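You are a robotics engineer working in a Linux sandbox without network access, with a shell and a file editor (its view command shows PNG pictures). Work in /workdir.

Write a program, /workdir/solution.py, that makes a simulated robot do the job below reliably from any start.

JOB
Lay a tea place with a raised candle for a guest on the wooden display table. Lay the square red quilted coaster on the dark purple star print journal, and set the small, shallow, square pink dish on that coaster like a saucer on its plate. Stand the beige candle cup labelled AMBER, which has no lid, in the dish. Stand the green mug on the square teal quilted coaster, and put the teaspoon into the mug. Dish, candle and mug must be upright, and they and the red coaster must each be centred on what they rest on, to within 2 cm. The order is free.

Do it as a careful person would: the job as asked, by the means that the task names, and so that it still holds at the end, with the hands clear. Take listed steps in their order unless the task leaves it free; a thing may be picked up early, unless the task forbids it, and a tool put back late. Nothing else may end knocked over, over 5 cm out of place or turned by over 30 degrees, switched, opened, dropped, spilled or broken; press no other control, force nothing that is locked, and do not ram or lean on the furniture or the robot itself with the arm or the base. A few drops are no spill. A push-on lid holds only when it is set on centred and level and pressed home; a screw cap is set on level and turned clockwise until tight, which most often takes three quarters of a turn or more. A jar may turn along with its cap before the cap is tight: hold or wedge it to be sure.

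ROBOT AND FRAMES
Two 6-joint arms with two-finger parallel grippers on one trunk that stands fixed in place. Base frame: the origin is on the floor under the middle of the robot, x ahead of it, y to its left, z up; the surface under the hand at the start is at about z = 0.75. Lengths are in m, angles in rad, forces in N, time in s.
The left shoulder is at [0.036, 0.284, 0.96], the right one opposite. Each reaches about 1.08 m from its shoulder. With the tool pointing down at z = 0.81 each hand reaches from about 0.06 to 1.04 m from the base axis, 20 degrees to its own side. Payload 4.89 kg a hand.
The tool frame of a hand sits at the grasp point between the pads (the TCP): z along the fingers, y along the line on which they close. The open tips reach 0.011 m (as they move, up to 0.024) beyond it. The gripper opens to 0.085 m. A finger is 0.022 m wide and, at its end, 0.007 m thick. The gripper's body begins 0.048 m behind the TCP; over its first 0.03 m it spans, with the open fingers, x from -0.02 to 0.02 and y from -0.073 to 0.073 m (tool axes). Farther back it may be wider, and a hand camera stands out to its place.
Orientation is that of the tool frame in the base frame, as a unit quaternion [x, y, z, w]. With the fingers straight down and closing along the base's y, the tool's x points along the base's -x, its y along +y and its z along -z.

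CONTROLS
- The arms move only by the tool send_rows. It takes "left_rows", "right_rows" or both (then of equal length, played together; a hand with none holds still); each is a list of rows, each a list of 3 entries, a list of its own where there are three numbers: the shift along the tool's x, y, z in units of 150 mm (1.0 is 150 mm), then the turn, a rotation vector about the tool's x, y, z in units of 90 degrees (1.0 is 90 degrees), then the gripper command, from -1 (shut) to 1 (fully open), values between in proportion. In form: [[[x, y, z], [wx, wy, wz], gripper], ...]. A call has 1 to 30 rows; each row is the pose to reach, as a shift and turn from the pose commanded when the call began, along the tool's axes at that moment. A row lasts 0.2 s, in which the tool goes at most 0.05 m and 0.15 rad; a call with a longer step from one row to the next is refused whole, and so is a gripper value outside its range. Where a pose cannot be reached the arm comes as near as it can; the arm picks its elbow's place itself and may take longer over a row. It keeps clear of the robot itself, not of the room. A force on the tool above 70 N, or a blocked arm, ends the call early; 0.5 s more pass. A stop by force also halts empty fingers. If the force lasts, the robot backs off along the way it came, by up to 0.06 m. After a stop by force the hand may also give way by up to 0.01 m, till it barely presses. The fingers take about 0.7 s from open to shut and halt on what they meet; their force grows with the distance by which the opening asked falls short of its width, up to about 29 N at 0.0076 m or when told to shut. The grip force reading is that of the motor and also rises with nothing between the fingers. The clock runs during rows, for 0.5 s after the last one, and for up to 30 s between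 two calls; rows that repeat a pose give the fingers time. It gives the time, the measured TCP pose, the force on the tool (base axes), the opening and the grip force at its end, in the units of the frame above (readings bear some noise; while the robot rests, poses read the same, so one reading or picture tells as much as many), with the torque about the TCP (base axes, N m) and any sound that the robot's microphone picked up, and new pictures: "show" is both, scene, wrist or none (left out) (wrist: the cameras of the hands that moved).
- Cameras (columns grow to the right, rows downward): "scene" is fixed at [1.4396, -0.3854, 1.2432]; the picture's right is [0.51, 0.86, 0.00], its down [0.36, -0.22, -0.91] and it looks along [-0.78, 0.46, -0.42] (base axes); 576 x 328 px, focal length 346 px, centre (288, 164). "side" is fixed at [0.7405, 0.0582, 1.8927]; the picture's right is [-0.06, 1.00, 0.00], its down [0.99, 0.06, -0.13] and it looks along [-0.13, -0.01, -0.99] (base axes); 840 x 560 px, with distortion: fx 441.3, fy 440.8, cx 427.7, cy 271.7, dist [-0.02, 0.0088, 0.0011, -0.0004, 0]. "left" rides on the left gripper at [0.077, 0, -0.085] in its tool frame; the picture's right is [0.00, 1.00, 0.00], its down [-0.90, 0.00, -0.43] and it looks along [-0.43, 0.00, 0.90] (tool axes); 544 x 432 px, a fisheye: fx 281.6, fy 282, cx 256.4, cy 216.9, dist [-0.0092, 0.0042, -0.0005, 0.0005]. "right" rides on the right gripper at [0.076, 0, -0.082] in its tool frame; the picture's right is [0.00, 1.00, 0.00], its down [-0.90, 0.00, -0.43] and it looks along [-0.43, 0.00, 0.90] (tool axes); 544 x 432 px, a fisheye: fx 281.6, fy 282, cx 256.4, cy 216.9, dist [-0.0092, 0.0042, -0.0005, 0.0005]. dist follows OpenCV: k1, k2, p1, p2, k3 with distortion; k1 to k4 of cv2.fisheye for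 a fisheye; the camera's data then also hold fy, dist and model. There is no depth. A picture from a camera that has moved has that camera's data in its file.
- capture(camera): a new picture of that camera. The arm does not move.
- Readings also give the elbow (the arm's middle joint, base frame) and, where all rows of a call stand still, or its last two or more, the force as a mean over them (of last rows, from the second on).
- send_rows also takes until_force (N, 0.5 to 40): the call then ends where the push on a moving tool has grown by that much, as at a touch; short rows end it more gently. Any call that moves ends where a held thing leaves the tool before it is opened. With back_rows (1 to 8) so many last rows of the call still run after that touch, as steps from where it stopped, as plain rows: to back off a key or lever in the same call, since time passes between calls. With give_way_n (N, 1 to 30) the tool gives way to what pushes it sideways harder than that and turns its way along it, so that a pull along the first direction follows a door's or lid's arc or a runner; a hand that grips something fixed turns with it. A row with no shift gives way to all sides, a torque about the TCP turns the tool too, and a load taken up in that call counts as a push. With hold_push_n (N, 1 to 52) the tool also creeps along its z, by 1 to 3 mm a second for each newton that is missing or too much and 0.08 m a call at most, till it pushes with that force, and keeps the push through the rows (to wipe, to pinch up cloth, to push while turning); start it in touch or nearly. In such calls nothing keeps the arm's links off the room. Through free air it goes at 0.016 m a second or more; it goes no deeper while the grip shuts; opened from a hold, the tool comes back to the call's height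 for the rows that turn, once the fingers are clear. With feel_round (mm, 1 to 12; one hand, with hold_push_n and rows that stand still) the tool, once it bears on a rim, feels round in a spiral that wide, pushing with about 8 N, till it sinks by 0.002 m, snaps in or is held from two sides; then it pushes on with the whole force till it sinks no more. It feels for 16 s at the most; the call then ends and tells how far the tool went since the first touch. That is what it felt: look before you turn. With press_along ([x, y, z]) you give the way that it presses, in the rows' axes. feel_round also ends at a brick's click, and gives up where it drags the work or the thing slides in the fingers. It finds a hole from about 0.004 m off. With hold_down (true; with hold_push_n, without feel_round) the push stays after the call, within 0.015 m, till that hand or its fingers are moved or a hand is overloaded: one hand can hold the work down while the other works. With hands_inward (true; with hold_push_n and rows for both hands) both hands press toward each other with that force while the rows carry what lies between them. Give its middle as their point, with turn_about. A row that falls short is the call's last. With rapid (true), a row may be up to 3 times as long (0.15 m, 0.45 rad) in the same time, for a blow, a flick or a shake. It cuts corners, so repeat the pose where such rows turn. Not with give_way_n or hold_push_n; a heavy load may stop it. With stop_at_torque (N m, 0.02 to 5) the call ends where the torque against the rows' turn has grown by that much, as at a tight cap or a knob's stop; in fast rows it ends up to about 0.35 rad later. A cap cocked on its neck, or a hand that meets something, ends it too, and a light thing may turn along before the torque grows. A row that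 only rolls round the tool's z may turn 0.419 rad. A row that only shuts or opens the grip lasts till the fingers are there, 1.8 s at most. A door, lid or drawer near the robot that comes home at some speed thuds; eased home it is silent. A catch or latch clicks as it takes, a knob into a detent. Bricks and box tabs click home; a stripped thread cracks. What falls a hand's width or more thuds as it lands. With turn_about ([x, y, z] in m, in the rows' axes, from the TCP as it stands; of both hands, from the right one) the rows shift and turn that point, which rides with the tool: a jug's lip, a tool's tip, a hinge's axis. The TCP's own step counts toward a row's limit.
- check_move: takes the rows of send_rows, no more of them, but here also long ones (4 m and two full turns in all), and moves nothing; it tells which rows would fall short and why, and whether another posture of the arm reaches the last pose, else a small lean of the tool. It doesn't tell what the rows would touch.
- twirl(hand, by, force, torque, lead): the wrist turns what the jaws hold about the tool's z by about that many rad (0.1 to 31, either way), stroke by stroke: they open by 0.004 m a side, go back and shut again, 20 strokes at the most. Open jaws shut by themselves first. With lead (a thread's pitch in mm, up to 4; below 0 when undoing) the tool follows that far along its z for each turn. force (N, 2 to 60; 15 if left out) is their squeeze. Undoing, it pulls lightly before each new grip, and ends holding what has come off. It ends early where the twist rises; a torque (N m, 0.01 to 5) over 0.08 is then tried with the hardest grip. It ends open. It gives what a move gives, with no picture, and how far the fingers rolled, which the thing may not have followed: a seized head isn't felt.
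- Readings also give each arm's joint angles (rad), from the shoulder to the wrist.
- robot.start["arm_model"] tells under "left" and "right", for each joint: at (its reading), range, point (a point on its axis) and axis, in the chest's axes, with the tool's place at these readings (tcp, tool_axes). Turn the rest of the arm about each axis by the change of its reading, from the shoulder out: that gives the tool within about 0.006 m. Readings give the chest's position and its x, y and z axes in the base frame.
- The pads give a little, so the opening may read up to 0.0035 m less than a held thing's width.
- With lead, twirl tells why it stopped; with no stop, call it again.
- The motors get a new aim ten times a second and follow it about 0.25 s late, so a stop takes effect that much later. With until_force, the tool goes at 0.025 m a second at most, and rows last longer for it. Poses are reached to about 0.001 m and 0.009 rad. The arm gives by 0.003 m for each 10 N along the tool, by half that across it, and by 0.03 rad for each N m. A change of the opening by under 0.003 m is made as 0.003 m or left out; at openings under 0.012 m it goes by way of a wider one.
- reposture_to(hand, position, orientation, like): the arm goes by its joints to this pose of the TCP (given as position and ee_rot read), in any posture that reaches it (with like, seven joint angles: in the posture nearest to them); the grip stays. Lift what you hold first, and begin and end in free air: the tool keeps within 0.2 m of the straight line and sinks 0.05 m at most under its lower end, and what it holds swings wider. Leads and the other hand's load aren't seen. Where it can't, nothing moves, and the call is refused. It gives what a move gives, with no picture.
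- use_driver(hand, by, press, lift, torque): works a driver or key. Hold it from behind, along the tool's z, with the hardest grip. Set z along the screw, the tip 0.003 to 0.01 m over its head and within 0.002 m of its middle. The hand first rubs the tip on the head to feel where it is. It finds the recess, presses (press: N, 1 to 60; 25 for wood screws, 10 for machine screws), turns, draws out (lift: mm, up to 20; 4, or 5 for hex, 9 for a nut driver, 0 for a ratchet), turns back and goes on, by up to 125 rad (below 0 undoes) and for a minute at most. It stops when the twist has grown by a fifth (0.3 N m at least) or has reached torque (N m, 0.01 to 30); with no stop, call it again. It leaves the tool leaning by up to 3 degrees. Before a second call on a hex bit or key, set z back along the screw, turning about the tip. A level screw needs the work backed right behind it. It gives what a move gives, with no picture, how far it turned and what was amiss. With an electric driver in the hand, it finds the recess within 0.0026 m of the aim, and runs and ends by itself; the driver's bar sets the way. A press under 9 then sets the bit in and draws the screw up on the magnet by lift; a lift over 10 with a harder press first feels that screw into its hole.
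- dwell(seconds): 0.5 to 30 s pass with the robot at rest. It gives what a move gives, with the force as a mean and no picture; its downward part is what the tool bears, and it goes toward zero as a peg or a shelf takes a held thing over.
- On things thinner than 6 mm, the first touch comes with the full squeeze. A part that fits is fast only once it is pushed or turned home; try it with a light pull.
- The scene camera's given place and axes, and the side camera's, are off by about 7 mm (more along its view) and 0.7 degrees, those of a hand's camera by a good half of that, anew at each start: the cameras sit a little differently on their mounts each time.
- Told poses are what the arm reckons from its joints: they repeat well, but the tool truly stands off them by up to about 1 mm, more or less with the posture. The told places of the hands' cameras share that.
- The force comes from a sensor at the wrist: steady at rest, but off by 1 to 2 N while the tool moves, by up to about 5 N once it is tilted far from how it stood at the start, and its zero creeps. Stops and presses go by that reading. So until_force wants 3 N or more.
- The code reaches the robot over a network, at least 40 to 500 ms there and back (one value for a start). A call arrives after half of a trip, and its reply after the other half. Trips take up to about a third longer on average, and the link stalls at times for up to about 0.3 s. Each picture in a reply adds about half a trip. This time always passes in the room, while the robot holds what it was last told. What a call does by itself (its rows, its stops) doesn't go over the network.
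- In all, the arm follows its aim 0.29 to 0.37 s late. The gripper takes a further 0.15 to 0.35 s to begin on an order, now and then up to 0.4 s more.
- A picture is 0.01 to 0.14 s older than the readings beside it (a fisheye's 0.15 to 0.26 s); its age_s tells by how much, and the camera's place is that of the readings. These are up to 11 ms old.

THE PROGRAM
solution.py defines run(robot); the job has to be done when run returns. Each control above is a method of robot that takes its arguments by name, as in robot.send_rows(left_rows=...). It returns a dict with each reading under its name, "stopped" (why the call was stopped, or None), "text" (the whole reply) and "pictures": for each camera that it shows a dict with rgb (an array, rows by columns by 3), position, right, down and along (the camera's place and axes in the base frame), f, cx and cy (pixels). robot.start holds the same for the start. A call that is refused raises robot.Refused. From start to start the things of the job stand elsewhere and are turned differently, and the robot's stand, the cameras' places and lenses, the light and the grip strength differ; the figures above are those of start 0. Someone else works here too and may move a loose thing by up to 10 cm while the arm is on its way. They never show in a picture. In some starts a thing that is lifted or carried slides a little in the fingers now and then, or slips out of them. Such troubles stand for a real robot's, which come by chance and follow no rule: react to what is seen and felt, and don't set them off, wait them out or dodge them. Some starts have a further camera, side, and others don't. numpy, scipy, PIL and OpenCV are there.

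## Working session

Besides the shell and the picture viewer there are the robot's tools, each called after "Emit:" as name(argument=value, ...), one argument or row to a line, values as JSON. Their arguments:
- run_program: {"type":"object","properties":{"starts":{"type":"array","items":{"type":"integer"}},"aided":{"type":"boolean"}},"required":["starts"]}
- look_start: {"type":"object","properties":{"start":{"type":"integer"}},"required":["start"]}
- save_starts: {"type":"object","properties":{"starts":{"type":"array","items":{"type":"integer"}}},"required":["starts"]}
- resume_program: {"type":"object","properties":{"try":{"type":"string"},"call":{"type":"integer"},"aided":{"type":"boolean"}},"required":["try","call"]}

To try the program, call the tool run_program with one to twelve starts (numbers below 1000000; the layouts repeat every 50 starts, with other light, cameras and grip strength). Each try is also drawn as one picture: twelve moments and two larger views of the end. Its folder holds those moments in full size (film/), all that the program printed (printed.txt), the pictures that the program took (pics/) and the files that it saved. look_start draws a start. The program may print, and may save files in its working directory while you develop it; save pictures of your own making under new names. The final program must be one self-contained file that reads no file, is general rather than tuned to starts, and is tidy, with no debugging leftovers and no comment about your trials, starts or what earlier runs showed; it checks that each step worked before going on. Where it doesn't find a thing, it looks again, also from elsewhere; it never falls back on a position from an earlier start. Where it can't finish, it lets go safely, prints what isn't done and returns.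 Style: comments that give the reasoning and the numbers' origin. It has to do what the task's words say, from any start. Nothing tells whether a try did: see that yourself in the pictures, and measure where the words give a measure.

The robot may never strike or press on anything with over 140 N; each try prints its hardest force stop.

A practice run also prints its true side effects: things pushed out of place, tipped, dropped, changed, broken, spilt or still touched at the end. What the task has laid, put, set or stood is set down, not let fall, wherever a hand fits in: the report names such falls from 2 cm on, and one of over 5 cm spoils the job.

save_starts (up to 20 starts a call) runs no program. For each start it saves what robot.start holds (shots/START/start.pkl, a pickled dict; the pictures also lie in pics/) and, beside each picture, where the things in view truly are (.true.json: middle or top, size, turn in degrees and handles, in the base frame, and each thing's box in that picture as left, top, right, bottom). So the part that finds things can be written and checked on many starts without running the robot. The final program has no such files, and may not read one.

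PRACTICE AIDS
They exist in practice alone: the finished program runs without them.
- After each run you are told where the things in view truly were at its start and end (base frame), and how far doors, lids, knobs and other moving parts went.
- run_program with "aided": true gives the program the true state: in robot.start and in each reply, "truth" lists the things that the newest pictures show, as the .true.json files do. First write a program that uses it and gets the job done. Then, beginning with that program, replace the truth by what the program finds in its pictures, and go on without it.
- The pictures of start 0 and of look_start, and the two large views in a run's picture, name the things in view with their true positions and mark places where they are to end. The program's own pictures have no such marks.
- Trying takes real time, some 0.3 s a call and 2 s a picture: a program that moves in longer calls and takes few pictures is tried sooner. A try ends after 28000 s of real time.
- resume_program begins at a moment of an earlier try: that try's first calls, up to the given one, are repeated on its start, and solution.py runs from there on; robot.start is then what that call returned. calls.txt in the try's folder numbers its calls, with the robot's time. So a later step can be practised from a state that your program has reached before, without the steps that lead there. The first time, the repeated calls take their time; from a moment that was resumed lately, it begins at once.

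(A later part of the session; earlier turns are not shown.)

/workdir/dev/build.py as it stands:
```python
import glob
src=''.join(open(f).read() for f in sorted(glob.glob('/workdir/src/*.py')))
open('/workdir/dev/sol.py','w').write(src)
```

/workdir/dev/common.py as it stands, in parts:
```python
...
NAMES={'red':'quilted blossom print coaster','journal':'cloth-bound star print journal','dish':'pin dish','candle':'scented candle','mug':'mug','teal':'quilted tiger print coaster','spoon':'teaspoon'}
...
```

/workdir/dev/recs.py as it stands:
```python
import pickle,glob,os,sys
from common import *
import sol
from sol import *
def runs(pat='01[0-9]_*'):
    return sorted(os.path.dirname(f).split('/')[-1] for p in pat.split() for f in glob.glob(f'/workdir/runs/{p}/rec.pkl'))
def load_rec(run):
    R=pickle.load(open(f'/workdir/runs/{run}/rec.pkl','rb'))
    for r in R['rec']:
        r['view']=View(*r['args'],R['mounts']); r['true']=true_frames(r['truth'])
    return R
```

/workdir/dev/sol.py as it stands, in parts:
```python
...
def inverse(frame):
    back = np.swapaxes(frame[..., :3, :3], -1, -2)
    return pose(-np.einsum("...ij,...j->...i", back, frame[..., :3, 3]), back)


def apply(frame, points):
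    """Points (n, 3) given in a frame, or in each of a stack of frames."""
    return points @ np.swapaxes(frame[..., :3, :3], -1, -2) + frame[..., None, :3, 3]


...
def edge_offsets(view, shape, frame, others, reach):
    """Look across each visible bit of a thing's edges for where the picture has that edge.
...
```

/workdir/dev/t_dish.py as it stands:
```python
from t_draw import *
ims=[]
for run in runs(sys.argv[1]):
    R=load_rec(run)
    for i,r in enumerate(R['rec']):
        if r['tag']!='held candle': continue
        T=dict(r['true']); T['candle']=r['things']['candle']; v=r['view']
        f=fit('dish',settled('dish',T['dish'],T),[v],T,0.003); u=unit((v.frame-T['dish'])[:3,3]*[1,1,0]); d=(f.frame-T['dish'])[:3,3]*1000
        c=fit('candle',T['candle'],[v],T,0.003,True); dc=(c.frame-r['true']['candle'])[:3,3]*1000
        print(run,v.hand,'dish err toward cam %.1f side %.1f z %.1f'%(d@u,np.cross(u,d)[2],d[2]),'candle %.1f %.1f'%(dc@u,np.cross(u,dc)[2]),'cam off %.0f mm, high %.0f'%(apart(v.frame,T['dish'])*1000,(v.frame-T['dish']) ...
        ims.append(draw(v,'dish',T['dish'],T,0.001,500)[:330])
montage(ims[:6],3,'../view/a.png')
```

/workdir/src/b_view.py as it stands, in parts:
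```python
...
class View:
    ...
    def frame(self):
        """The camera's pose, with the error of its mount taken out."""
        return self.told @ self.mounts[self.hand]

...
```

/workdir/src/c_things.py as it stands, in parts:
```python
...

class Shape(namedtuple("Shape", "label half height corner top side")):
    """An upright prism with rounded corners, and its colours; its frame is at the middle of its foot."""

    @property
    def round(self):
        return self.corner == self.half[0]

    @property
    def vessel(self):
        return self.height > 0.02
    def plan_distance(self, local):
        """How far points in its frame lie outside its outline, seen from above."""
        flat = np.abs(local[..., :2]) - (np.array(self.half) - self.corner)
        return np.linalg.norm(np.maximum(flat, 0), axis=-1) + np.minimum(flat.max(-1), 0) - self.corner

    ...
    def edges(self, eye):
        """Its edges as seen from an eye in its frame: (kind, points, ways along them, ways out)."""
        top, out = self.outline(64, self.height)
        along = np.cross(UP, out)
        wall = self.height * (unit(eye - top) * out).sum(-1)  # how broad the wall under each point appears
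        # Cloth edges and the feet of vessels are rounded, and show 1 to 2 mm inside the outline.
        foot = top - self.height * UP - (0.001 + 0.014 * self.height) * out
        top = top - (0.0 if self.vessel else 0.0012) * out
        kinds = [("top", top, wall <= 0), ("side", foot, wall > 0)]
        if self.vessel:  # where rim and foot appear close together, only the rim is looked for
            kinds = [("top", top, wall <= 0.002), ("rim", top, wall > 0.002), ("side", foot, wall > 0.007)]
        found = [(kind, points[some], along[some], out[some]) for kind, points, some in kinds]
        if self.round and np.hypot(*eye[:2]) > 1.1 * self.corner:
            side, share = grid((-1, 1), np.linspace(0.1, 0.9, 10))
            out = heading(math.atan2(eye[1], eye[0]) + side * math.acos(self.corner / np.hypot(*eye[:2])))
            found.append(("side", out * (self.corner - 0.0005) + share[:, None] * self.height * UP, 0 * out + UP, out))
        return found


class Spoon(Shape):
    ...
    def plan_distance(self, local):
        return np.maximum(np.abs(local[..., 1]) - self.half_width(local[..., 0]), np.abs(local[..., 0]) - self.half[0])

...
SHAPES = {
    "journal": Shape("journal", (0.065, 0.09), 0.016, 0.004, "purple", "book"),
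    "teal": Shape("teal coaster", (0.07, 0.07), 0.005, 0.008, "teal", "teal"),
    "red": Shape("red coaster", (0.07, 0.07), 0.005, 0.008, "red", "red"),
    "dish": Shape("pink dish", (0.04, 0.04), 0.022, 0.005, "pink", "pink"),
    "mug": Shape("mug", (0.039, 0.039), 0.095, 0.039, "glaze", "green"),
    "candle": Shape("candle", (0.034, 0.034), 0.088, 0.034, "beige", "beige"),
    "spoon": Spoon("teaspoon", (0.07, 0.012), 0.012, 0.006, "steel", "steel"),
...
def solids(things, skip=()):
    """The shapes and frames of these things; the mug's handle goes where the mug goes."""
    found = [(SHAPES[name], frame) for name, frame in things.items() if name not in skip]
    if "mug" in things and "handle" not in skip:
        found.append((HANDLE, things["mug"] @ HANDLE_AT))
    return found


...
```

View /workdir/view/a.png

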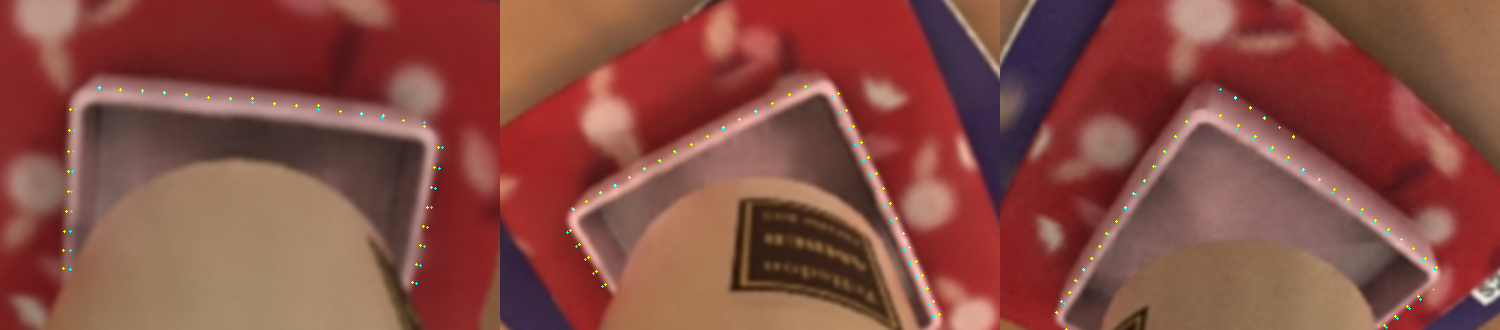

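```bash
cd /workdir; python3 - <<'EOF'
p='src/c_things.py'; s=open(p).read()
s=s.replace('''class Shape(namedtuple("Shape", "label half height corner top side")):
    """An upright prism with rounded corners, and its colours; its frame is at the middle of its foot."""''','''class Shape(namedtuple("Shape", "label half height corner top side rim", defaults=[0.0])):
    """An upright prism with rounded corners; its frame is at the middle of its foot.

    top and side are its colours, rim the breadth of a rim that is brighter than the inside.
    """''')
s=s.replace('''        if self.round and np.hypot''','''        if self.rim:
            found.append(("rim", top - self.rim * out, along, -out))
        if self.round and np.hypot''')
s=s.replace('"pink", "pink")','"pink", "pink", 0.004)').replace('"beige", "beige")','"beige", "beige", 0.003)')
open(p,'w').write(s)
EOF
cd dev; python3 build.py; cat > t_bias.py <<'EOF'
from recs import *
import collections
D=collections.defaultdict(list)
for run in runs(sys.argv[1]):
    R=load_rec(run)
    for r in R['rec']:
        v=r['view']; T=r['true']
        for name in sys.argv[2].split():
            if NAMES[name] not in r['seen'] or r['truth'][NAMES[name]].get('tilt',0)>0: continue
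            f=T[name]; d=np.linalg.norm(v.frame[:3,3]-f[:3,3])
            if d>0.33: continue
            e=edge_offsets(v,SHAPES[name],f,solids(T,(name,)),0.002)
            if e is None: continue
            P,A,o,s,px,tr=e; L=apply(inverse(f),P); z=L[:,2]/SHAPES[name].height; inner=SHAPES[name].plan_distance(L)<-0.002
            near=((v.frame[:3,3]-f[:3,3])[:2]@(P-f[:3,3])[:,:2].T)>0
            for g,m in (('outer',(z>0.95)&~inner),('inner',(z>0.95)&inner),('foot',z<0.05),('flank',(z>0.05)&(z<0.95))):
                for nn in (0,1): D[name,g,'near' if nn else 'far',r['tag']=='held '+name]+=list(zip(o[m&(near==nn)],s[m&(near==nn)]))
for k in sorted(D):
    a=np.array(D[k])
    if len(a)>30 and (a[:,1]>0.6).any(): g=a[:,1]>0.6; print(k,len(a),'hit %.2f'%g.mean(),np.percentile(a[g,0]*1000,[10,50,90]).round(1))
EOF
python3 t_bias.py '008* 010*' 'dish candle'; python3 t_dish.py '008* 010*'
```

```text
('candle', 'flank', 'near', False) 543 hit 0.64 [-2.  -0.   1.4]
('candle', 'flank', 'near', True) 40 hit 0.38 [-2.9  0.3  1. ]
('candle', 'foot', 'near', False) 656 hit 0.55 [-1.6  0.3  1.3]
('candle', 'foot', 'near', True) 65 hit 0.52 [0.2 0.6 1.4]
('candle', 'inner', 'far', False) 558 hit 0.94 [-0.5  0.4  1.2]
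('candle', 'inner', 'far', True) 90 hit 0.68 [-1.  -0.6  0.3]
('candle', 'inner', 'near', False) 670 hit 0.62 [-0.9  0.1  1.2]
('candle', 'inner', 'near', True) 60 hit 0.48 [0.  0.7 1.3]
('candle', 'outer', 'far', False) 523 hit 0.97 [-0.8 -0.   0.9]
('candle', 'outer', 'far', True) 84 hit 0.98 [-0.4  0.6  1.2]
('candle', 'outer', 'near', False) 678 hit 0.97 [-0.8  0.1  1.1]
('candle', 'outer', 'near', True) 43 hit 0.49 [-1.1 -0.4  0. ]
('dish', 'foot', 'near', False) 198 hit 0.47 [-1.1 -0.2  1.4]
('dish', 'foot', 'near', True) 77 hit 0.44 [-0.8  0.1  1. ]
('dish', 'inner', 'far', False) 1118 hit 0.96 [-1.7 -0.7  0.4]
('dish', 'inner', 'far', True) 200 hit 0.96 [-1.8 -1.  -0.3]
('dish', 'inner', 'near', False) 1421 hit 0.83 [-2.2 -1.2 -0.2]
('dish', 'inner', 'near', True) 202 hit 0.91 [-2. -1. -0.]
('dish', 'outer', 'far', False) 1117 hit 0.99 [-0.9 -0.   1.1]
('dish', 'outer', 'far', True) 189 hit 0.99 [-0.9  0.4  0.7]
('dish', 'outer', 'near', False) 1428 hit 0.99 [-1.   0.1  1.3]
('dish', 'outer', 'near', True) 210 hit 0.89 [-1.2 -0.4  0.9]
008_start1 left dish err toward cam 0.8 side 1.2 z 0.0 candle 0.1 0.4 cam off 74 mm, high 191
010_start21 left dish err toward cam 1.7 side -1.5 z 0.0 candle 0.3 -0.6 cam off 78 mm, high 191
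010_start36 left dish err toward cam 1.7 side -0.3 z 0.0 candle 0.4 0.2 cam off 106 mm, high 150
```

```bash
cd /workdir; sed -i 's/"pink", "pink", 0.004)/"pink", "pink", 0.003)/' src/c_things.py; grep -A12 'PLAN spoon' runs/010_start36/log.txt | sed 's/stopped in row.*commanded p\?/touch/' | cut -c1-150 | head -24; grep -h -i 'left the\|held thing' runs/010_start*/log.txt | cut -c1-250 | head -3; grep -B6 -A3 -m1 'trouble' runs/010_start3/log.txt | cut -c1-140; grep -m1 -A14 'PLAN mug' runs/010_start3/log.txt | cut -c1-120
```

```text
320 PLAN spoon ['left'] g25 t 0  w 8
326   seen spoon off [0. 0. 0.] tilt 0
332 lower touch -1.9
335 hold spoon -8.0
335 trouble None
335 hold spoon -8.0
339   seen spoon off [-7.1 15.8 -1.7] tilt 0
339 spoon TROUBLE it is not in the fingers None
339 PLAN spoon ['left'] g25 t 0  w 8
347   seen spoon off [0. 0. 0.] tilt 0
353 lower touch -1.9
356 hold spoon 0.8
356 carry slack 0 height 0.179
358 hold spoon 0.8
365 hold spoon 0.8
365   in hand off [  6.7   5.8 -60.9] tilt 63
379 lower None 0.9
379 hold spoon 0.8
383   seen spoon off [  3.9   3.6 -65.4] tilt 61
314 trouble stopped in row 7 (right hand): the held thing left the tool; the commanded pose is now the measured one
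318 dish TROUBLE stopped in row 7 (right hand): the held thing left the tool None
112 PLAN red ['left', 'right'] g14 t 0  w60
128   seen red off [0. 0. 0.] tilt 0
135 lower stopped in row 9 (right hand): the force on the tool changed by as much as was asked; the commanded  0.7
140 hold red -1.1
140 carry slack 0 height 0.035
144 hold red -0.9
153 trouble None
158   seen red off [-72.3 -54.1 -31.6] tilt 6
158 red TROUBLE the left hand fell short of its goal None
158 slide [ 0.    -0.075] 11
188 PLAN mug ['left'] g29 t 0  w78
196   seen mug off [0. 0. 0.] tilt 0
203 lower None 0.2
205 hold mug -0.5
205 carry slack 0 height 0.022
208 hold mug -0.5
212 hold mug 1.7
212   in hand off [  5.9   0.2 -34.4] tilt 11
212 SUPPORT MOVED [-0.089  0.008  0.   ]
212 carry slack 0 height 0.022
214 hold mug 1.7
217 hold mug 1.7
217   in hand off [  5.3  -1.2 -35.4] tilt 12
217 SUPPORT MOVED [-0.084  0.018  0.   ]
217 carry slack 0 height 0.023
```

```bash
cd /workdir; wc -l src/*.py dev/*.py; cat src/a_geom.py src/b_view.py
```

```text
   210 src/a_geom.py
   225 src/b_view.py
   136 src/c_things.py
   134 src/cc_find.py
   127 src/d_world.py
   157 src/e_rig.py
   183 src/f_plan.py
   223 src/g_job.py
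    54 dev/aided.py
    14 dev/brief.py
     3 dev/build.py
     5 dev/closeups.py
    62 dev/common.py
    23 dev/diag.py
   105 dev/exp_clamp.py
    28 dev/feas.py
    29 dev/mapview.py
     5 dev/mont.py
    11 dev/recs.py
    18 dev/resume_red.py
    11 dev/slices.py
  1395 dev/sol.py
    20 dev/t_bias.py
    12 dev/t_cand.py
    12 dev/t_dish.py
    20 dev/t_draw.py
    15 dev/t_find.py
     7 dev/t_held.py
     6 dev/t_mask.py
    25 dev/t_track.py
    54 dev/xlib.py
  3329 total
import itertools
import math
from collections import namedtuple

import cv2
import numpy as np
from scipy import ndimage, optimize
from scipy.spatial.transform import Rotation

HANDS = ("left", "right")
OTHER = {"left": "right", "right": "left"}
UP = np.array([0.0, 0.0, 1.0])
TABLE_Z = 0.75  # given; wherever a millimetre counts, the height is felt
OPEN = 0.085    # the jaws' full opening


# ---------------------------------------------------------------- poses
# A pose is a 4 x 4 matrix; most functions take stacks of them.

def unit(v):
    return v / np.maximum(np.linalg.norm(v, axis=-1, keepdims=True), 1e-12)


def pose(position=(0, 0, 0), axes=np.eye(3)):
    position, axes = np.asarray(position, float), np.asarray(axes, float)
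    out = np.zeros(np.broadcast_shapes(position.shape[:-1], axes.shape[:-2]) + (4, 4))
    out[..., :3, :3], out[..., :3, 3], out[..., 3, 3] = axes, position, 1.0
    return out


def turn(vector):
    vector = np.asarray(vector, float)
    return Rotation.from_rotvec(vector.reshape(-1, 3)).as_matrix().reshape(vector.shape + (3,))


def turn_vector(axes):
    return Rotation.from_matrix(axes.reshape(-1, 3, 3)).as_rotvec().reshape(axes.shape[:-1])


def yaw_turn(angle):
    return turn(np.multiply.outer(angle, UP))


def yaw_of(frame):
    return np.arctan2(frame[..., 1, 0], frame[..., 0, 0])


def heading(angle):
    return np.stack([np.cos(angle), np.sin(angle), np.zeros_like(angle, float)], -1)


def wrap(angle, period=2 * np.pi):
    return (angle + period / 2) % period - period / 2


def inverse(frame):
    back = np.swapaxes(frame[..., :3, :3], -1, -2)
    return pose(-np.einsum("...ij,...j->...i", back, frame[..., :3, 3]), back)


def apply(frame, points):
    """Points (n, 3) given in a frame, or in each of a stack of frames."""
    return points @ np.swapaxes(frame[..., :3, :3], -1, -2) + frame[..., None, :3, 3]


def shifted(frame, by):
    return pose(frame[..., :3, 3] + by, frame[..., :3, :3])


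def tool_axes(azimuth, tilt=0.0, flip=0.0):
    """Fingers leaning by tilt from straight down toward the azimuth, closing on a level line.

    The hand camera is behind the fingers and looks toward the azimuth; flip = 1 turns the
    tool half round, which brings the camera to the upper side of a leaning hand.
    """
    lean = turn(np.multiply.outer(-np.asarray(tilt, float), [0.0, 1.0, 0.0]))
    return yaw_turn(azimuth) @ lean @ np.diag([-1.0, 1.0, -1.0]) @ yaw_turn(np.pi * np.asarray(flip))


def between(a, b, shares):
    """Poses on the straight way from a to b; the shares become the last axis of the stack."""
    shares = np.asarray(shares, float)[:, None]
    swing = turn_vector(b[..., :3, :3] @ np.swapaxes(a[..., :3, :3], -1, -2))
    way = b[..., :3, 3] - a[..., :3, 3]
    return pose(a[..., None, :3, 3] + shares * way[..., None, :],
                turn(shares * swing[..., None, :]) @ a[..., None, :3, :3])


def grid(*choices):
    """All combinations of the choices, as one flat array for each."""
    return [c.ravel() for c in np.meshgrid(*[np.asarray(c, float) for c in choices], indexing="ij")]


# ---------------------------------------------------------------- the arm's shape

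def fingertip(opening):
    """How far the tips reach past the TCP: they swing on 57 mm links, 11 mm open, 24 mm shut."""
    return math.sqrt(0.057 ** 2 - (opening / 2 - 0.006) ** 2) - 0.0327


def hand_balls(opening):
    """The hand as balls (x, y, z, radius) in tool axes, measured in the other hand's pictures."""
    tip, half = fingertip(opening), opening / 2
    balls = []
    for side in (-1, 1):
        for x in (-0.0075, 0.0, 0.0075):  # a pad, 22 x 7 mm at its end
            balls.append((x, side * (half + 0.0035), tip - 0.0035, 0.0035))
        for x, back in itertools.product((-0.0045, 0.0045), (0.014, 0.028)):  # the finger behind it
            balls.append((x, side * (half + 0.007), tip - back, 0.007))
        knuckle = np.array([0.0, side * (half + 0.016), tip - 0.046, 0.015])
        elbow = np.array([0.0, side * (0.05 + half * 0.2), -0.06 - half * 0.55, 0.014])
        balls += [knuckle, (knuckle + elbow) / 2, elbow]
        balls.append((0.0, side * 0.018, -0.066, 0.02))  # the palm
    balls += [(0.0, 0.0, z, 0.04) for z in (-0.1, -0.13, -0.16)]
    balls += [(0.079, 0.0, -0.096, 0.022), (0.055, 0.0, -0.11, 0.012)]  # camera and stalk
    balls.append((-0.04, 0.0, -0.097, 0.024))  # a box on the body's other side
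    return np.array(balls)


class Arm:
    """Closed-form kinematics. The right arm is solved as the mirror image of the left one."""

    # Balls along the links: (from point, to point, shares of the way, radius); radii as seen
    # in pictures of the arm. The points are those that Arm.skeleton returns.
    LINKS = ((0, 1, np.linspace(0.3, 1, 5), 0.056), (1, 2, (0.5, 1.0), 0.058),
             (2, 3, np.linspace(0.15, 1, 9), 0.042), (3, 4, (-0.15, 0.3, 0.65), 0.04),
             (4, 5, (-0.3, 0.0, 0.35, 0.7), 0.042), (5, 6, (-0.12, 0.0, 0.12, 0.24), 0.041))
    LONG_LINK_BALLS = 16  # so many of them are on the upper arm and the forearm

    def __init__(self, hand, start):
        model = start["arm_model"][hand]
        self.mirror = np.array([1.0, 1.0 if hand == "left" else -1.0, 1.0])
        point = np.array(model["point"]) * self.mirror
        across = np.array(model["axis"][1]) * self.mirror * self.mirror[1]
        along_tool = np.array(model["tool_axes"][2]) * self.mirror
        self.base = point[0] + np.array(start["chest position"]) * self.mirror
        self.limits = np.delete(np.array(model["range"]), 2, axis=0)  # the third entry is no joint
        self.offsets = [(point[k] - point[0]) @ across for k in (1, 3, 5)]
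        self.upper = np.linalg.norm(np.cross(point[3] - point[1], across))
        self.fore = np.linalg.norm(np.cross(point[4] - point[3], across))
        to_tcp = np.array(model["tcp"]) * self.mirror - point[5]
        self.tool = to_tcp @ along_tool
        self.wrist = np.linalg.norm(np.cross(to_tcp, along_tool))

    def _mirrored(self, frame):
        signs = np.append(self.mirror, 1.0)
        return frame * signs[:, None] * signs

    def skeleton(self, joints):
        """Shoulder, both ends of the elbow, three wrist points and TCP; and the tool's pose."""
        q = [joints[..., k, None] for k in range(6)]
        ahead = heading(-joints[..., 0])
        across = np.cross(UP, ahead)

        def slope(angle):
            return np.sin(angle) * ahead + np.cos(angle) * UP

        shoulder = self.base + self.offsets[0] * across
        elbow = self.base + self.offsets[1] * across + self.upper * slope(q[1])
        wrist1 = elbow + self.fore * slope(q[1] + q[2])
        wrist2 = wrist1 + (self.offsets[2] - self.offsets[1]) * across
        axis5 = slope(q[1] + q[2] - q[3] + np.pi / 2)
        wrist3 = wrist2 + self.wrist * axis5
        z = np.cross(across, axis5) * np.sin(q[4]) - across * np.cos(q[4])
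        x = np.cross(z, axis5) * np.sin(q[5]) - axis5 * np.cos(q[5])
        tcp = wrist3 + self.tool * z
        points = [shoulder, shoulder + self.upper * slope(q[1]), elbow, wrist1, wrist2, wrist3, tcp]
        tool = pose(tcp, np.stack([x, np.cross(z, x), z], -1))
        return np.stack(points, -2) * self.mirror, self._mirrored(tool)

    def solve(self, tool):
        """Joint angles in the posture the arm starts in, and the reach to spare in m.

        The spare is negative where the pose is out of reach, close to a joint's end, or close to
        the wrist's singular line; a radian counts as 0.2 m in it.
        """
        tool = self._mirrored(tool)
        x, z = tool[..., :3, 0], tool[..., :3, 2]
        wrist3 = tool[..., :3, 3] - self.tool * z - self.base
        radius = np.maximum(np.hypot(wrist3[..., 0], wrist3[..., 1]), 0.2)
        q1 = np.arcsin(self.offsets[2] / radius) - np.arctan2(wrist3[..., 1], wrist3[..., 0])
        ahead = heading(-q1)
        across = np.cross(UP, ahead)
        axis5 = unit(np.cross(z, across))
        wrist2 = wrist3 - self.wrist * axis5
        out, high = (wrist2 * ahead).sum(-1), wrist2[..., 2]
        span = np.hypot(out, high)
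        bend = (span ** 2 - self.upper ** 2 - self.fore ** 2) / (2 * self.upper * self.fore)
        q3 = np.arccos(np.clip(bend, -1, 1))
        q2 = np.arctan2(out, high) - np.arctan2(self.fore * np.sin(q3), self.upper + self.fore * np.cos(q3))
        middle = self.limits[3].mean()
        q4 = middle + wrap(q2 + q3 + np.pi / 2 - np.arctan2((axis5 * ahead).sum(-1), axis5[..., 2]) - middle)
        q5 = np.arccos(np.clip(-(z * across).sum(-1), -1, 1))
        q6 = np.arctan2((x * np.cross(z, axis5)).sum(-1), -(x * axis5).sum(-1))
        joints = np.stack([q1, q2, q3, q4, q5, q6], -1)
        room = np.minimum(joints - self.limits[:, 0], self.limits[:, 1] - joints)
        room[..., 2] = self.limits[2, 1] - q3  # the stretched end is covered by the span
        room[..., 4] = np.minimum(q5, np.pi - q5) - 0.25
        spare = np.minimum(self.upper + self.fore - span - 0.002, 0.2 * (room.min(-1) - 0.03))
        return joints, np.minimum(spare, radius - 0.21)

    def link_balls(self, joints):
        """Middles (..., n, 3) and radii (n,) of the balls that cover the links."""
        points, _ = self.skeleton(joints)
        middles, radii = [], []
        for a, b, shares, radius in self.LINKS:
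            for share in shares:
                middles.append(points[..., a, :] + share * (points[..., b, :] - points[..., a, :]))
                radii.append(radius)
        return np.stack(middles, -2), np.array(radii)


# ---------------------------------------------------------------- pictures

# Each material's tint (see View._tint) as middles and spreads, read from pictures of it.
COLOURS = {
    "wood": [((0.0, 0.0, -0.2), (0.13, 0.16, 0.9))],
    "red": [((0.68, 0.39, -0.25), (0.33, 0.2, 0.6))],
    "teal": [((-0.92, 0.24, -0.25), (0.3, 0.16, 0.55))],
    "purple": [((-0.18, 0.8, -0.42), (0.16, 0.24, 0.45))],
    "pink": [((-0.15, 0.36, 0.52), (0.12, 0.12, 0.35)), ((-0.05, 0.36, 0.15), (0.12, 0.12, 0.4))],
    "beige": [((-0.22, 0.17, 0.4), (0.11, 0.11, 0.45)), ((-0.15, 0.07, 0.05), (0.08, 0.1, 0.4))],
    "green": [((-0.88, -0.33, -0.75), (0.4, 0.28, 0.8))],
    "steel": [((-0.32, 0.3, 0.0), (0.16, 0.17, 1.6))],
}
COLOURS["glaze"] = COLOURS["steel"] + COLOURS["green"]  # the mug's white inside and its rim
COLOURS["book"] = COLOURS["steel"] + COLOURS["purple"]  # the journal's pages and spine


class View:
    """One picture of a hand's fisheye camera."""

    def __init__(self, hand, picture, tool, opening, robot_balls, mounts):
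        self.hand, self.tool, self.opening = hand, tool, opening
        self.robot_balls, self.mounts = robot_balls, mounts
        self.rgb = cv2.GaussianBlur(np.asarray(picture["rgb"], np.float32), (0, 0), 0.6)
        axes = np.stack([picture["right"], picture["down"], picture["along"]], -1)
        self.told = pose(picture["position"], Rotation.from_matrix(axes).as_matrix())
        self.focal = np.array([picture["f"], picture["fy"]])
        self.centre = np.array([picture["cx"], picture["cy"]])
        self.bend = np.append(np.asarray(picture["dist"])[::-1], 1.0)
        self.mask_robot()
        self.tint, self.likes = self._tint(), {}

    @property
    def frame(self):
        """The camera's pose, with the error of its mount taken out."""
        return self.told @ self.mounts[self.hand]

    def pixels(self, local):
        side = np.maximum(np.hypot(local[..., 0], local[..., 1]), 1e-9)
        angle = np.arctan2(side, local[..., 2])
        return self.centre + self.focal * local[..., :2] * (angle * np.polyval(self.bend, angle ** 2) / side)[..., None]

    def project(self, points):
        frame = self.frame
        return self.pixels((points - frame[:3, 3]) @ frame[:3, :3])

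    def local_rays(self, pixels):
        flat = (pixels - self.centre) / self.focal
        bent = np.linalg.norm(flat, axis=-1, keepdims=True)
        angle = bent
        for _ in range(4):
            angle = bent / np.polyval(self.bend, angle ** 2)
        return np.concatenate([unit(flat) * np.sin(angle), np.cos(angle)], -1)

    def mask_robot(self):
        """Mark the pixels that show the room: inside the lens's circle and not on the robot."""
        mask = np.zeros(self.rgb.shape[:2], np.uint8)
        cv2.circle(mask, tuple(int(c) for c in self.centre), int(1.04 * self.focal[0]), 1, -1)
        to_camera = inverse(self.frame) @ self.tool
        tip, half = fingertip(self.opening), self.opening / 2
        # Cross sections (half width in x, y from and to, z) along a finger, its links and the palm.
        parts = (((0.011, half + 0.001, half + 0.01, tip), (0.011, half + 0.001, half + 0.018, tip - 0.04)),
                 ((0.017, half + 0.002, half + 0.028, tip - 0.045), (0.02, 0.014, 0.072, -0.08)),
                 ((0.02, -0.01, 0.022, -0.054), (0.038, -0.01, 0.035, -0.088)))
        for side, part in itertools.product((-1, 1), parts):
            corners = np.array([(x, side * y, z) for w, y0, y1, z in part for x in (-w, w) for y in (y0, y1)])
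            halfway = (corners[:, None] + corners).reshape(-1, 3) / 2  # the fisheye bends straight edges
            cv2.fillConvexPoly(mask, cv2.convexHull(np.int32(self.pixels(apply(to_camera, halfway)))), 0)
        local = apply(inverse(self.frame), self.robot_balls[:, :3])
        for spot, middle, radius in zip(self.pixels(local), local, self.robot_balls[:, 3]):
            if middle[2] > 0:
                size = 1.3 * self.focal[0] * np.arcsin(min(1.0, radius / np.linalg.norm(middle)))
                cv2.circle(mask, (int(spot[0]), int(spot[1])), int(size), 0, -1)
        self.valid = cv2.erode(mask, np.ones((5, 5), np.uint8), borderValue=0)

    def _tint(self):
        """Per pixel log(red / green), log(blue / green) and log brightness, less those of the wood.

        Measuring against the table takes out each picture's exposure and colour cast.
        """
        log = np.log(self.rgb + 8)
        tint = np.stack([log[..., 0] - log[..., 1], log[..., 2] - log[..., 1], log.mean(-1)], -1)
        wood = np.float32([0.38, -0.41, 4.72])  # the table's usual look, to begin with
        values, valid = self.from_above(Patch((0.3, -0.6), (1.05, 0.5), 0.005), TABLE_Z, tint)
        values = values[valid]
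        for spread in (0.14, 0.08):
            like = values[np.abs(values - wood)[:, :2].max(-1) < spread]
            if len(like) > 150:
                wood = np.median(like, 0)
        return tint - wood

    def like(self, colour):
        """From 0 to 1 per pixel, how well it fits one of COLOURS."""
        if colour not in self.likes:
            off = [((self.tint - np.float32(middle)) ** 2) @ np.float32(spread) ** -2 for middle, spread in COLOURS[colour]]
            self.likes[colour] = 1 / (1 + np.min(off, 0) ** 2)
        return self.likes[colour]

    def sample(self, pixels, image=None, how=cv2.INTER_LINEAR):
        """The image (by default the colours) at pixels (a, b, 2), and where that is valid."""
        pixels = np.ascontiguousarray(pixels, np.float32)
        values = cv2.remap(self.rgb if image is None else image, pixels, None, how)
        return values, cv2.remap(self.valid, pixels, None, cv2.INTER_NEAREST) > 0

    def at(self, points, image, how=cv2.INTER_LINEAR):
        """The image where a list of points appears, and where that is valid."""
        pixels = np.zeros((-(-len(points) // 1000) * 1000 + 1000, 2))  # remap wants a modest 2D table
        pixels[:len(points)] = self.project(points)
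        values, valid = self.sample(pixels.reshape(-1, 1000, 2), image, how)
        return values.reshape((-1,) + image.shape[2:])[:len(points)], valid.ravel()[:len(points)]

    def from_above(self, patch, height, image=None):
        """The picture laid out flat on a level patch."""
        return self.sample(self.project(patch.points(height)), image)


class Patch:
    """A level grid of square cells: rows run along x, columns along y."""

    def __init__(self, low, high, cell):
        self.low, self.cell = np.asarray(low, float)[:2], cell
        self.shape = tuple(np.round((np.asarray(high)[:2] - self.low) / cell).astype(int) + 1)

    def points(self, height):
        rows, columns = np.indices(self.shape, np.float32)
        return np.stack([self.low[0] + rows * self.cell, self.low[1] + columns * self.cell,
                         np.full(self.shape, height, np.float32)], -1)

    def place(self, index):
        return self.low + np.asarray(index) * self.cell


# All that the hands can reach of the table, with a margin.
AREA_LOW, AREA_HIGH = (0.18, -0.62), (1.2, 0.66)


def grey(rgb):
    return np.uint8(np.clip(rgb @ np.float32([0.4, 0.4, 0.2]), 0, 255))


def calibrate(views, mounts):
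    """Find how the two hand cameras truly sit on their mounts, and store that in mounts.

    They are told to about 4 mm and 0.4 degrees, but the candle has only 2 mm of play in the dish.
    The arms' poses are good, so the mounts are shifted and turned until the rays to each spot
    that was seen twice meet. Returns how many such pairs agree.
    """
    patch = Patch((0.2, -0.55), (1.1, 0.6), 0.00125)
    sift = cv2.SIFT_create(nfeatures=700, contrastThreshold=0.02)
    seen = []
    for view in views:
        # Laid flat on the table, the pictures look alike from every side.
        flat, valid = view.from_above(patch, TABLE_Z + 0.008)
        near = np.linalg.norm(patch.points(TABLE_Z) - view.frame[:3, 3], axis=-1) < 0.65
        keys, looks = sift.detectAndCompute(grey(flat), cv2.erode(np.uint8(valid & near), np.ones((11, 11))))
        if len(keys) < 5:
            continue
        # SIFT's doubled first octave sets its points off by a quarter of a pixel.
        spots = patch.place(np.array([k.pt[::-1] for k in keys]) - 0.25)
        spots = np.column_stack([spots, np.full(len(spots), TABLE_Z + 0.008)])
        seen.append((view, unit((spots - view.frame[:3, 3]) @ view.frame[:3, :3]), looks, spots))
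    pairs = []
    for (i, a), (j, b) in itertools.combinations(enumerate(seen), 2):
        for best, second in cv2.BFMatcher().knnMatch(a[2], b[2], k=2):
            m, n = best.queryIdx, best.trainIdx
            if best.distance < 0.7 * second.distance and np.linalg.norm(a[3][m] - b[3][n]) < 0.06:
                pairs.append((i, j, *a[1][m], *b[1][n]))
    if len(pairs) < 50:
        return 0
    pairs = np.array(pairs)
    first, second = pairs[:, 0].astype(int), pairs[:, 1].astype(int)
    told = np.array([s[0].told for s in seen])
    which = np.array([HANDS.index(s[0].hand) for s in seen])
    scale = np.tile([0.004] * 3 + [0.007] * 3, 2)

    def corrections(guess):
        guess = (guess * scale).reshape(2, 6)
        return pose(guess[:, :3], turn(guess[:, 3:]))

    def gaps(guess):
        frames = told @ corrections(guess)[which]
        a = np.einsum("nij,nj->ni", frames[first, :3, :3], pairs[:, 2:5])
        b = np.einsum("nij,nj->ni", frames[second, :3, :3], pairs[:, 5:8])
        return (unit(np.cross(a, b)) * (frames[second, :3, 3] - frames[first, :3, 3])).sum(-1)

    # Close neighbours match in great numbers but tell little, so every pair of views counts alike.
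    _, group, counts = np.unique(pairs[:, :2], axis=0, return_inverse=True, return_counts=True)
    weight = np.sqrt(np.minimum(1.0, 15.0 / counts[group.ravel()]))
    guess = np.zeros(12)
    for noise in (0.004, 0.0015, 0.0007):
        def misfit(g, noise=noise):
            gap = gaps(g) / noise
            return np.concatenate([weight * np.sign(gap) * np.sqrt(np.log1p(gap ** 2)), g])
        guess = optimize.least_squares(misfit, guess).x
    mounts.update(zip(HANDS, corrections(guess)))
    for view in views:
        view.mask_robot()
    return int((np.abs(gaps(guess)) < 0.001).sum())


def stereo_points(a, b):
    """Points on the surfaces that two views from side by side both show."""
    line = b.frame[:3, 3] - a.frame[:3, 3]
    x = unit(line)
    y = unit(np.cross(a.frame[:3, 2], x))
    z = np.cross(x, y)
    # Each row is one plane through both cameras, each column an angle within it, so a spot
    # keeps its row. The angular pitch is that of the fisheye's own pixels.
    pitch, reach = 1 / 280.0, 96
    swing, nod = np.meshgrid(np.arange(-300 - reach, 300) * pitch, np.arange(-220, 200) * pitch)
    rays = np.sin(swing)[..., None] * x + np.cos(swing)[..., None] * (
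        np.sin(nod)[..., None] * y + np.cos(nod)[..., None] * z)
    (first, valid), (second, valid2) = [v.sample(v.pixels(rays @ v.frame[:3, :3])) for v in (a, b)]
    matcher = cv2.StereoSGBM_create(0, reach, 5, P1=500, P2=3000, disp12MaxDiff=1, preFilterCap=31,
                                    uniquenessRatio=12, speckleWindowSize=150, speckleRange=1,
                                    mode=cv2.STEREO_SGBM_MODE_HH)
    shift = matcher.compute(np.uint8(first), np.uint8(second)) / 16.0
    rows, columns = np.nonzero(valid & (shift > 8))
    shift = shift[rows, columns]
    good = valid2[rows, np.clip(np.round(columns - shift).astype(int), 0, None)]
    rows, columns, apart = rows[good], columns[good], shift[good] * pitch
    distance = np.linalg.norm(line) * np.cos(swing[rows, columns] - apart) / np.sin(apart)
    return a.frame[:3, 3] + rays[rows, columns] * distance[:, None]
```

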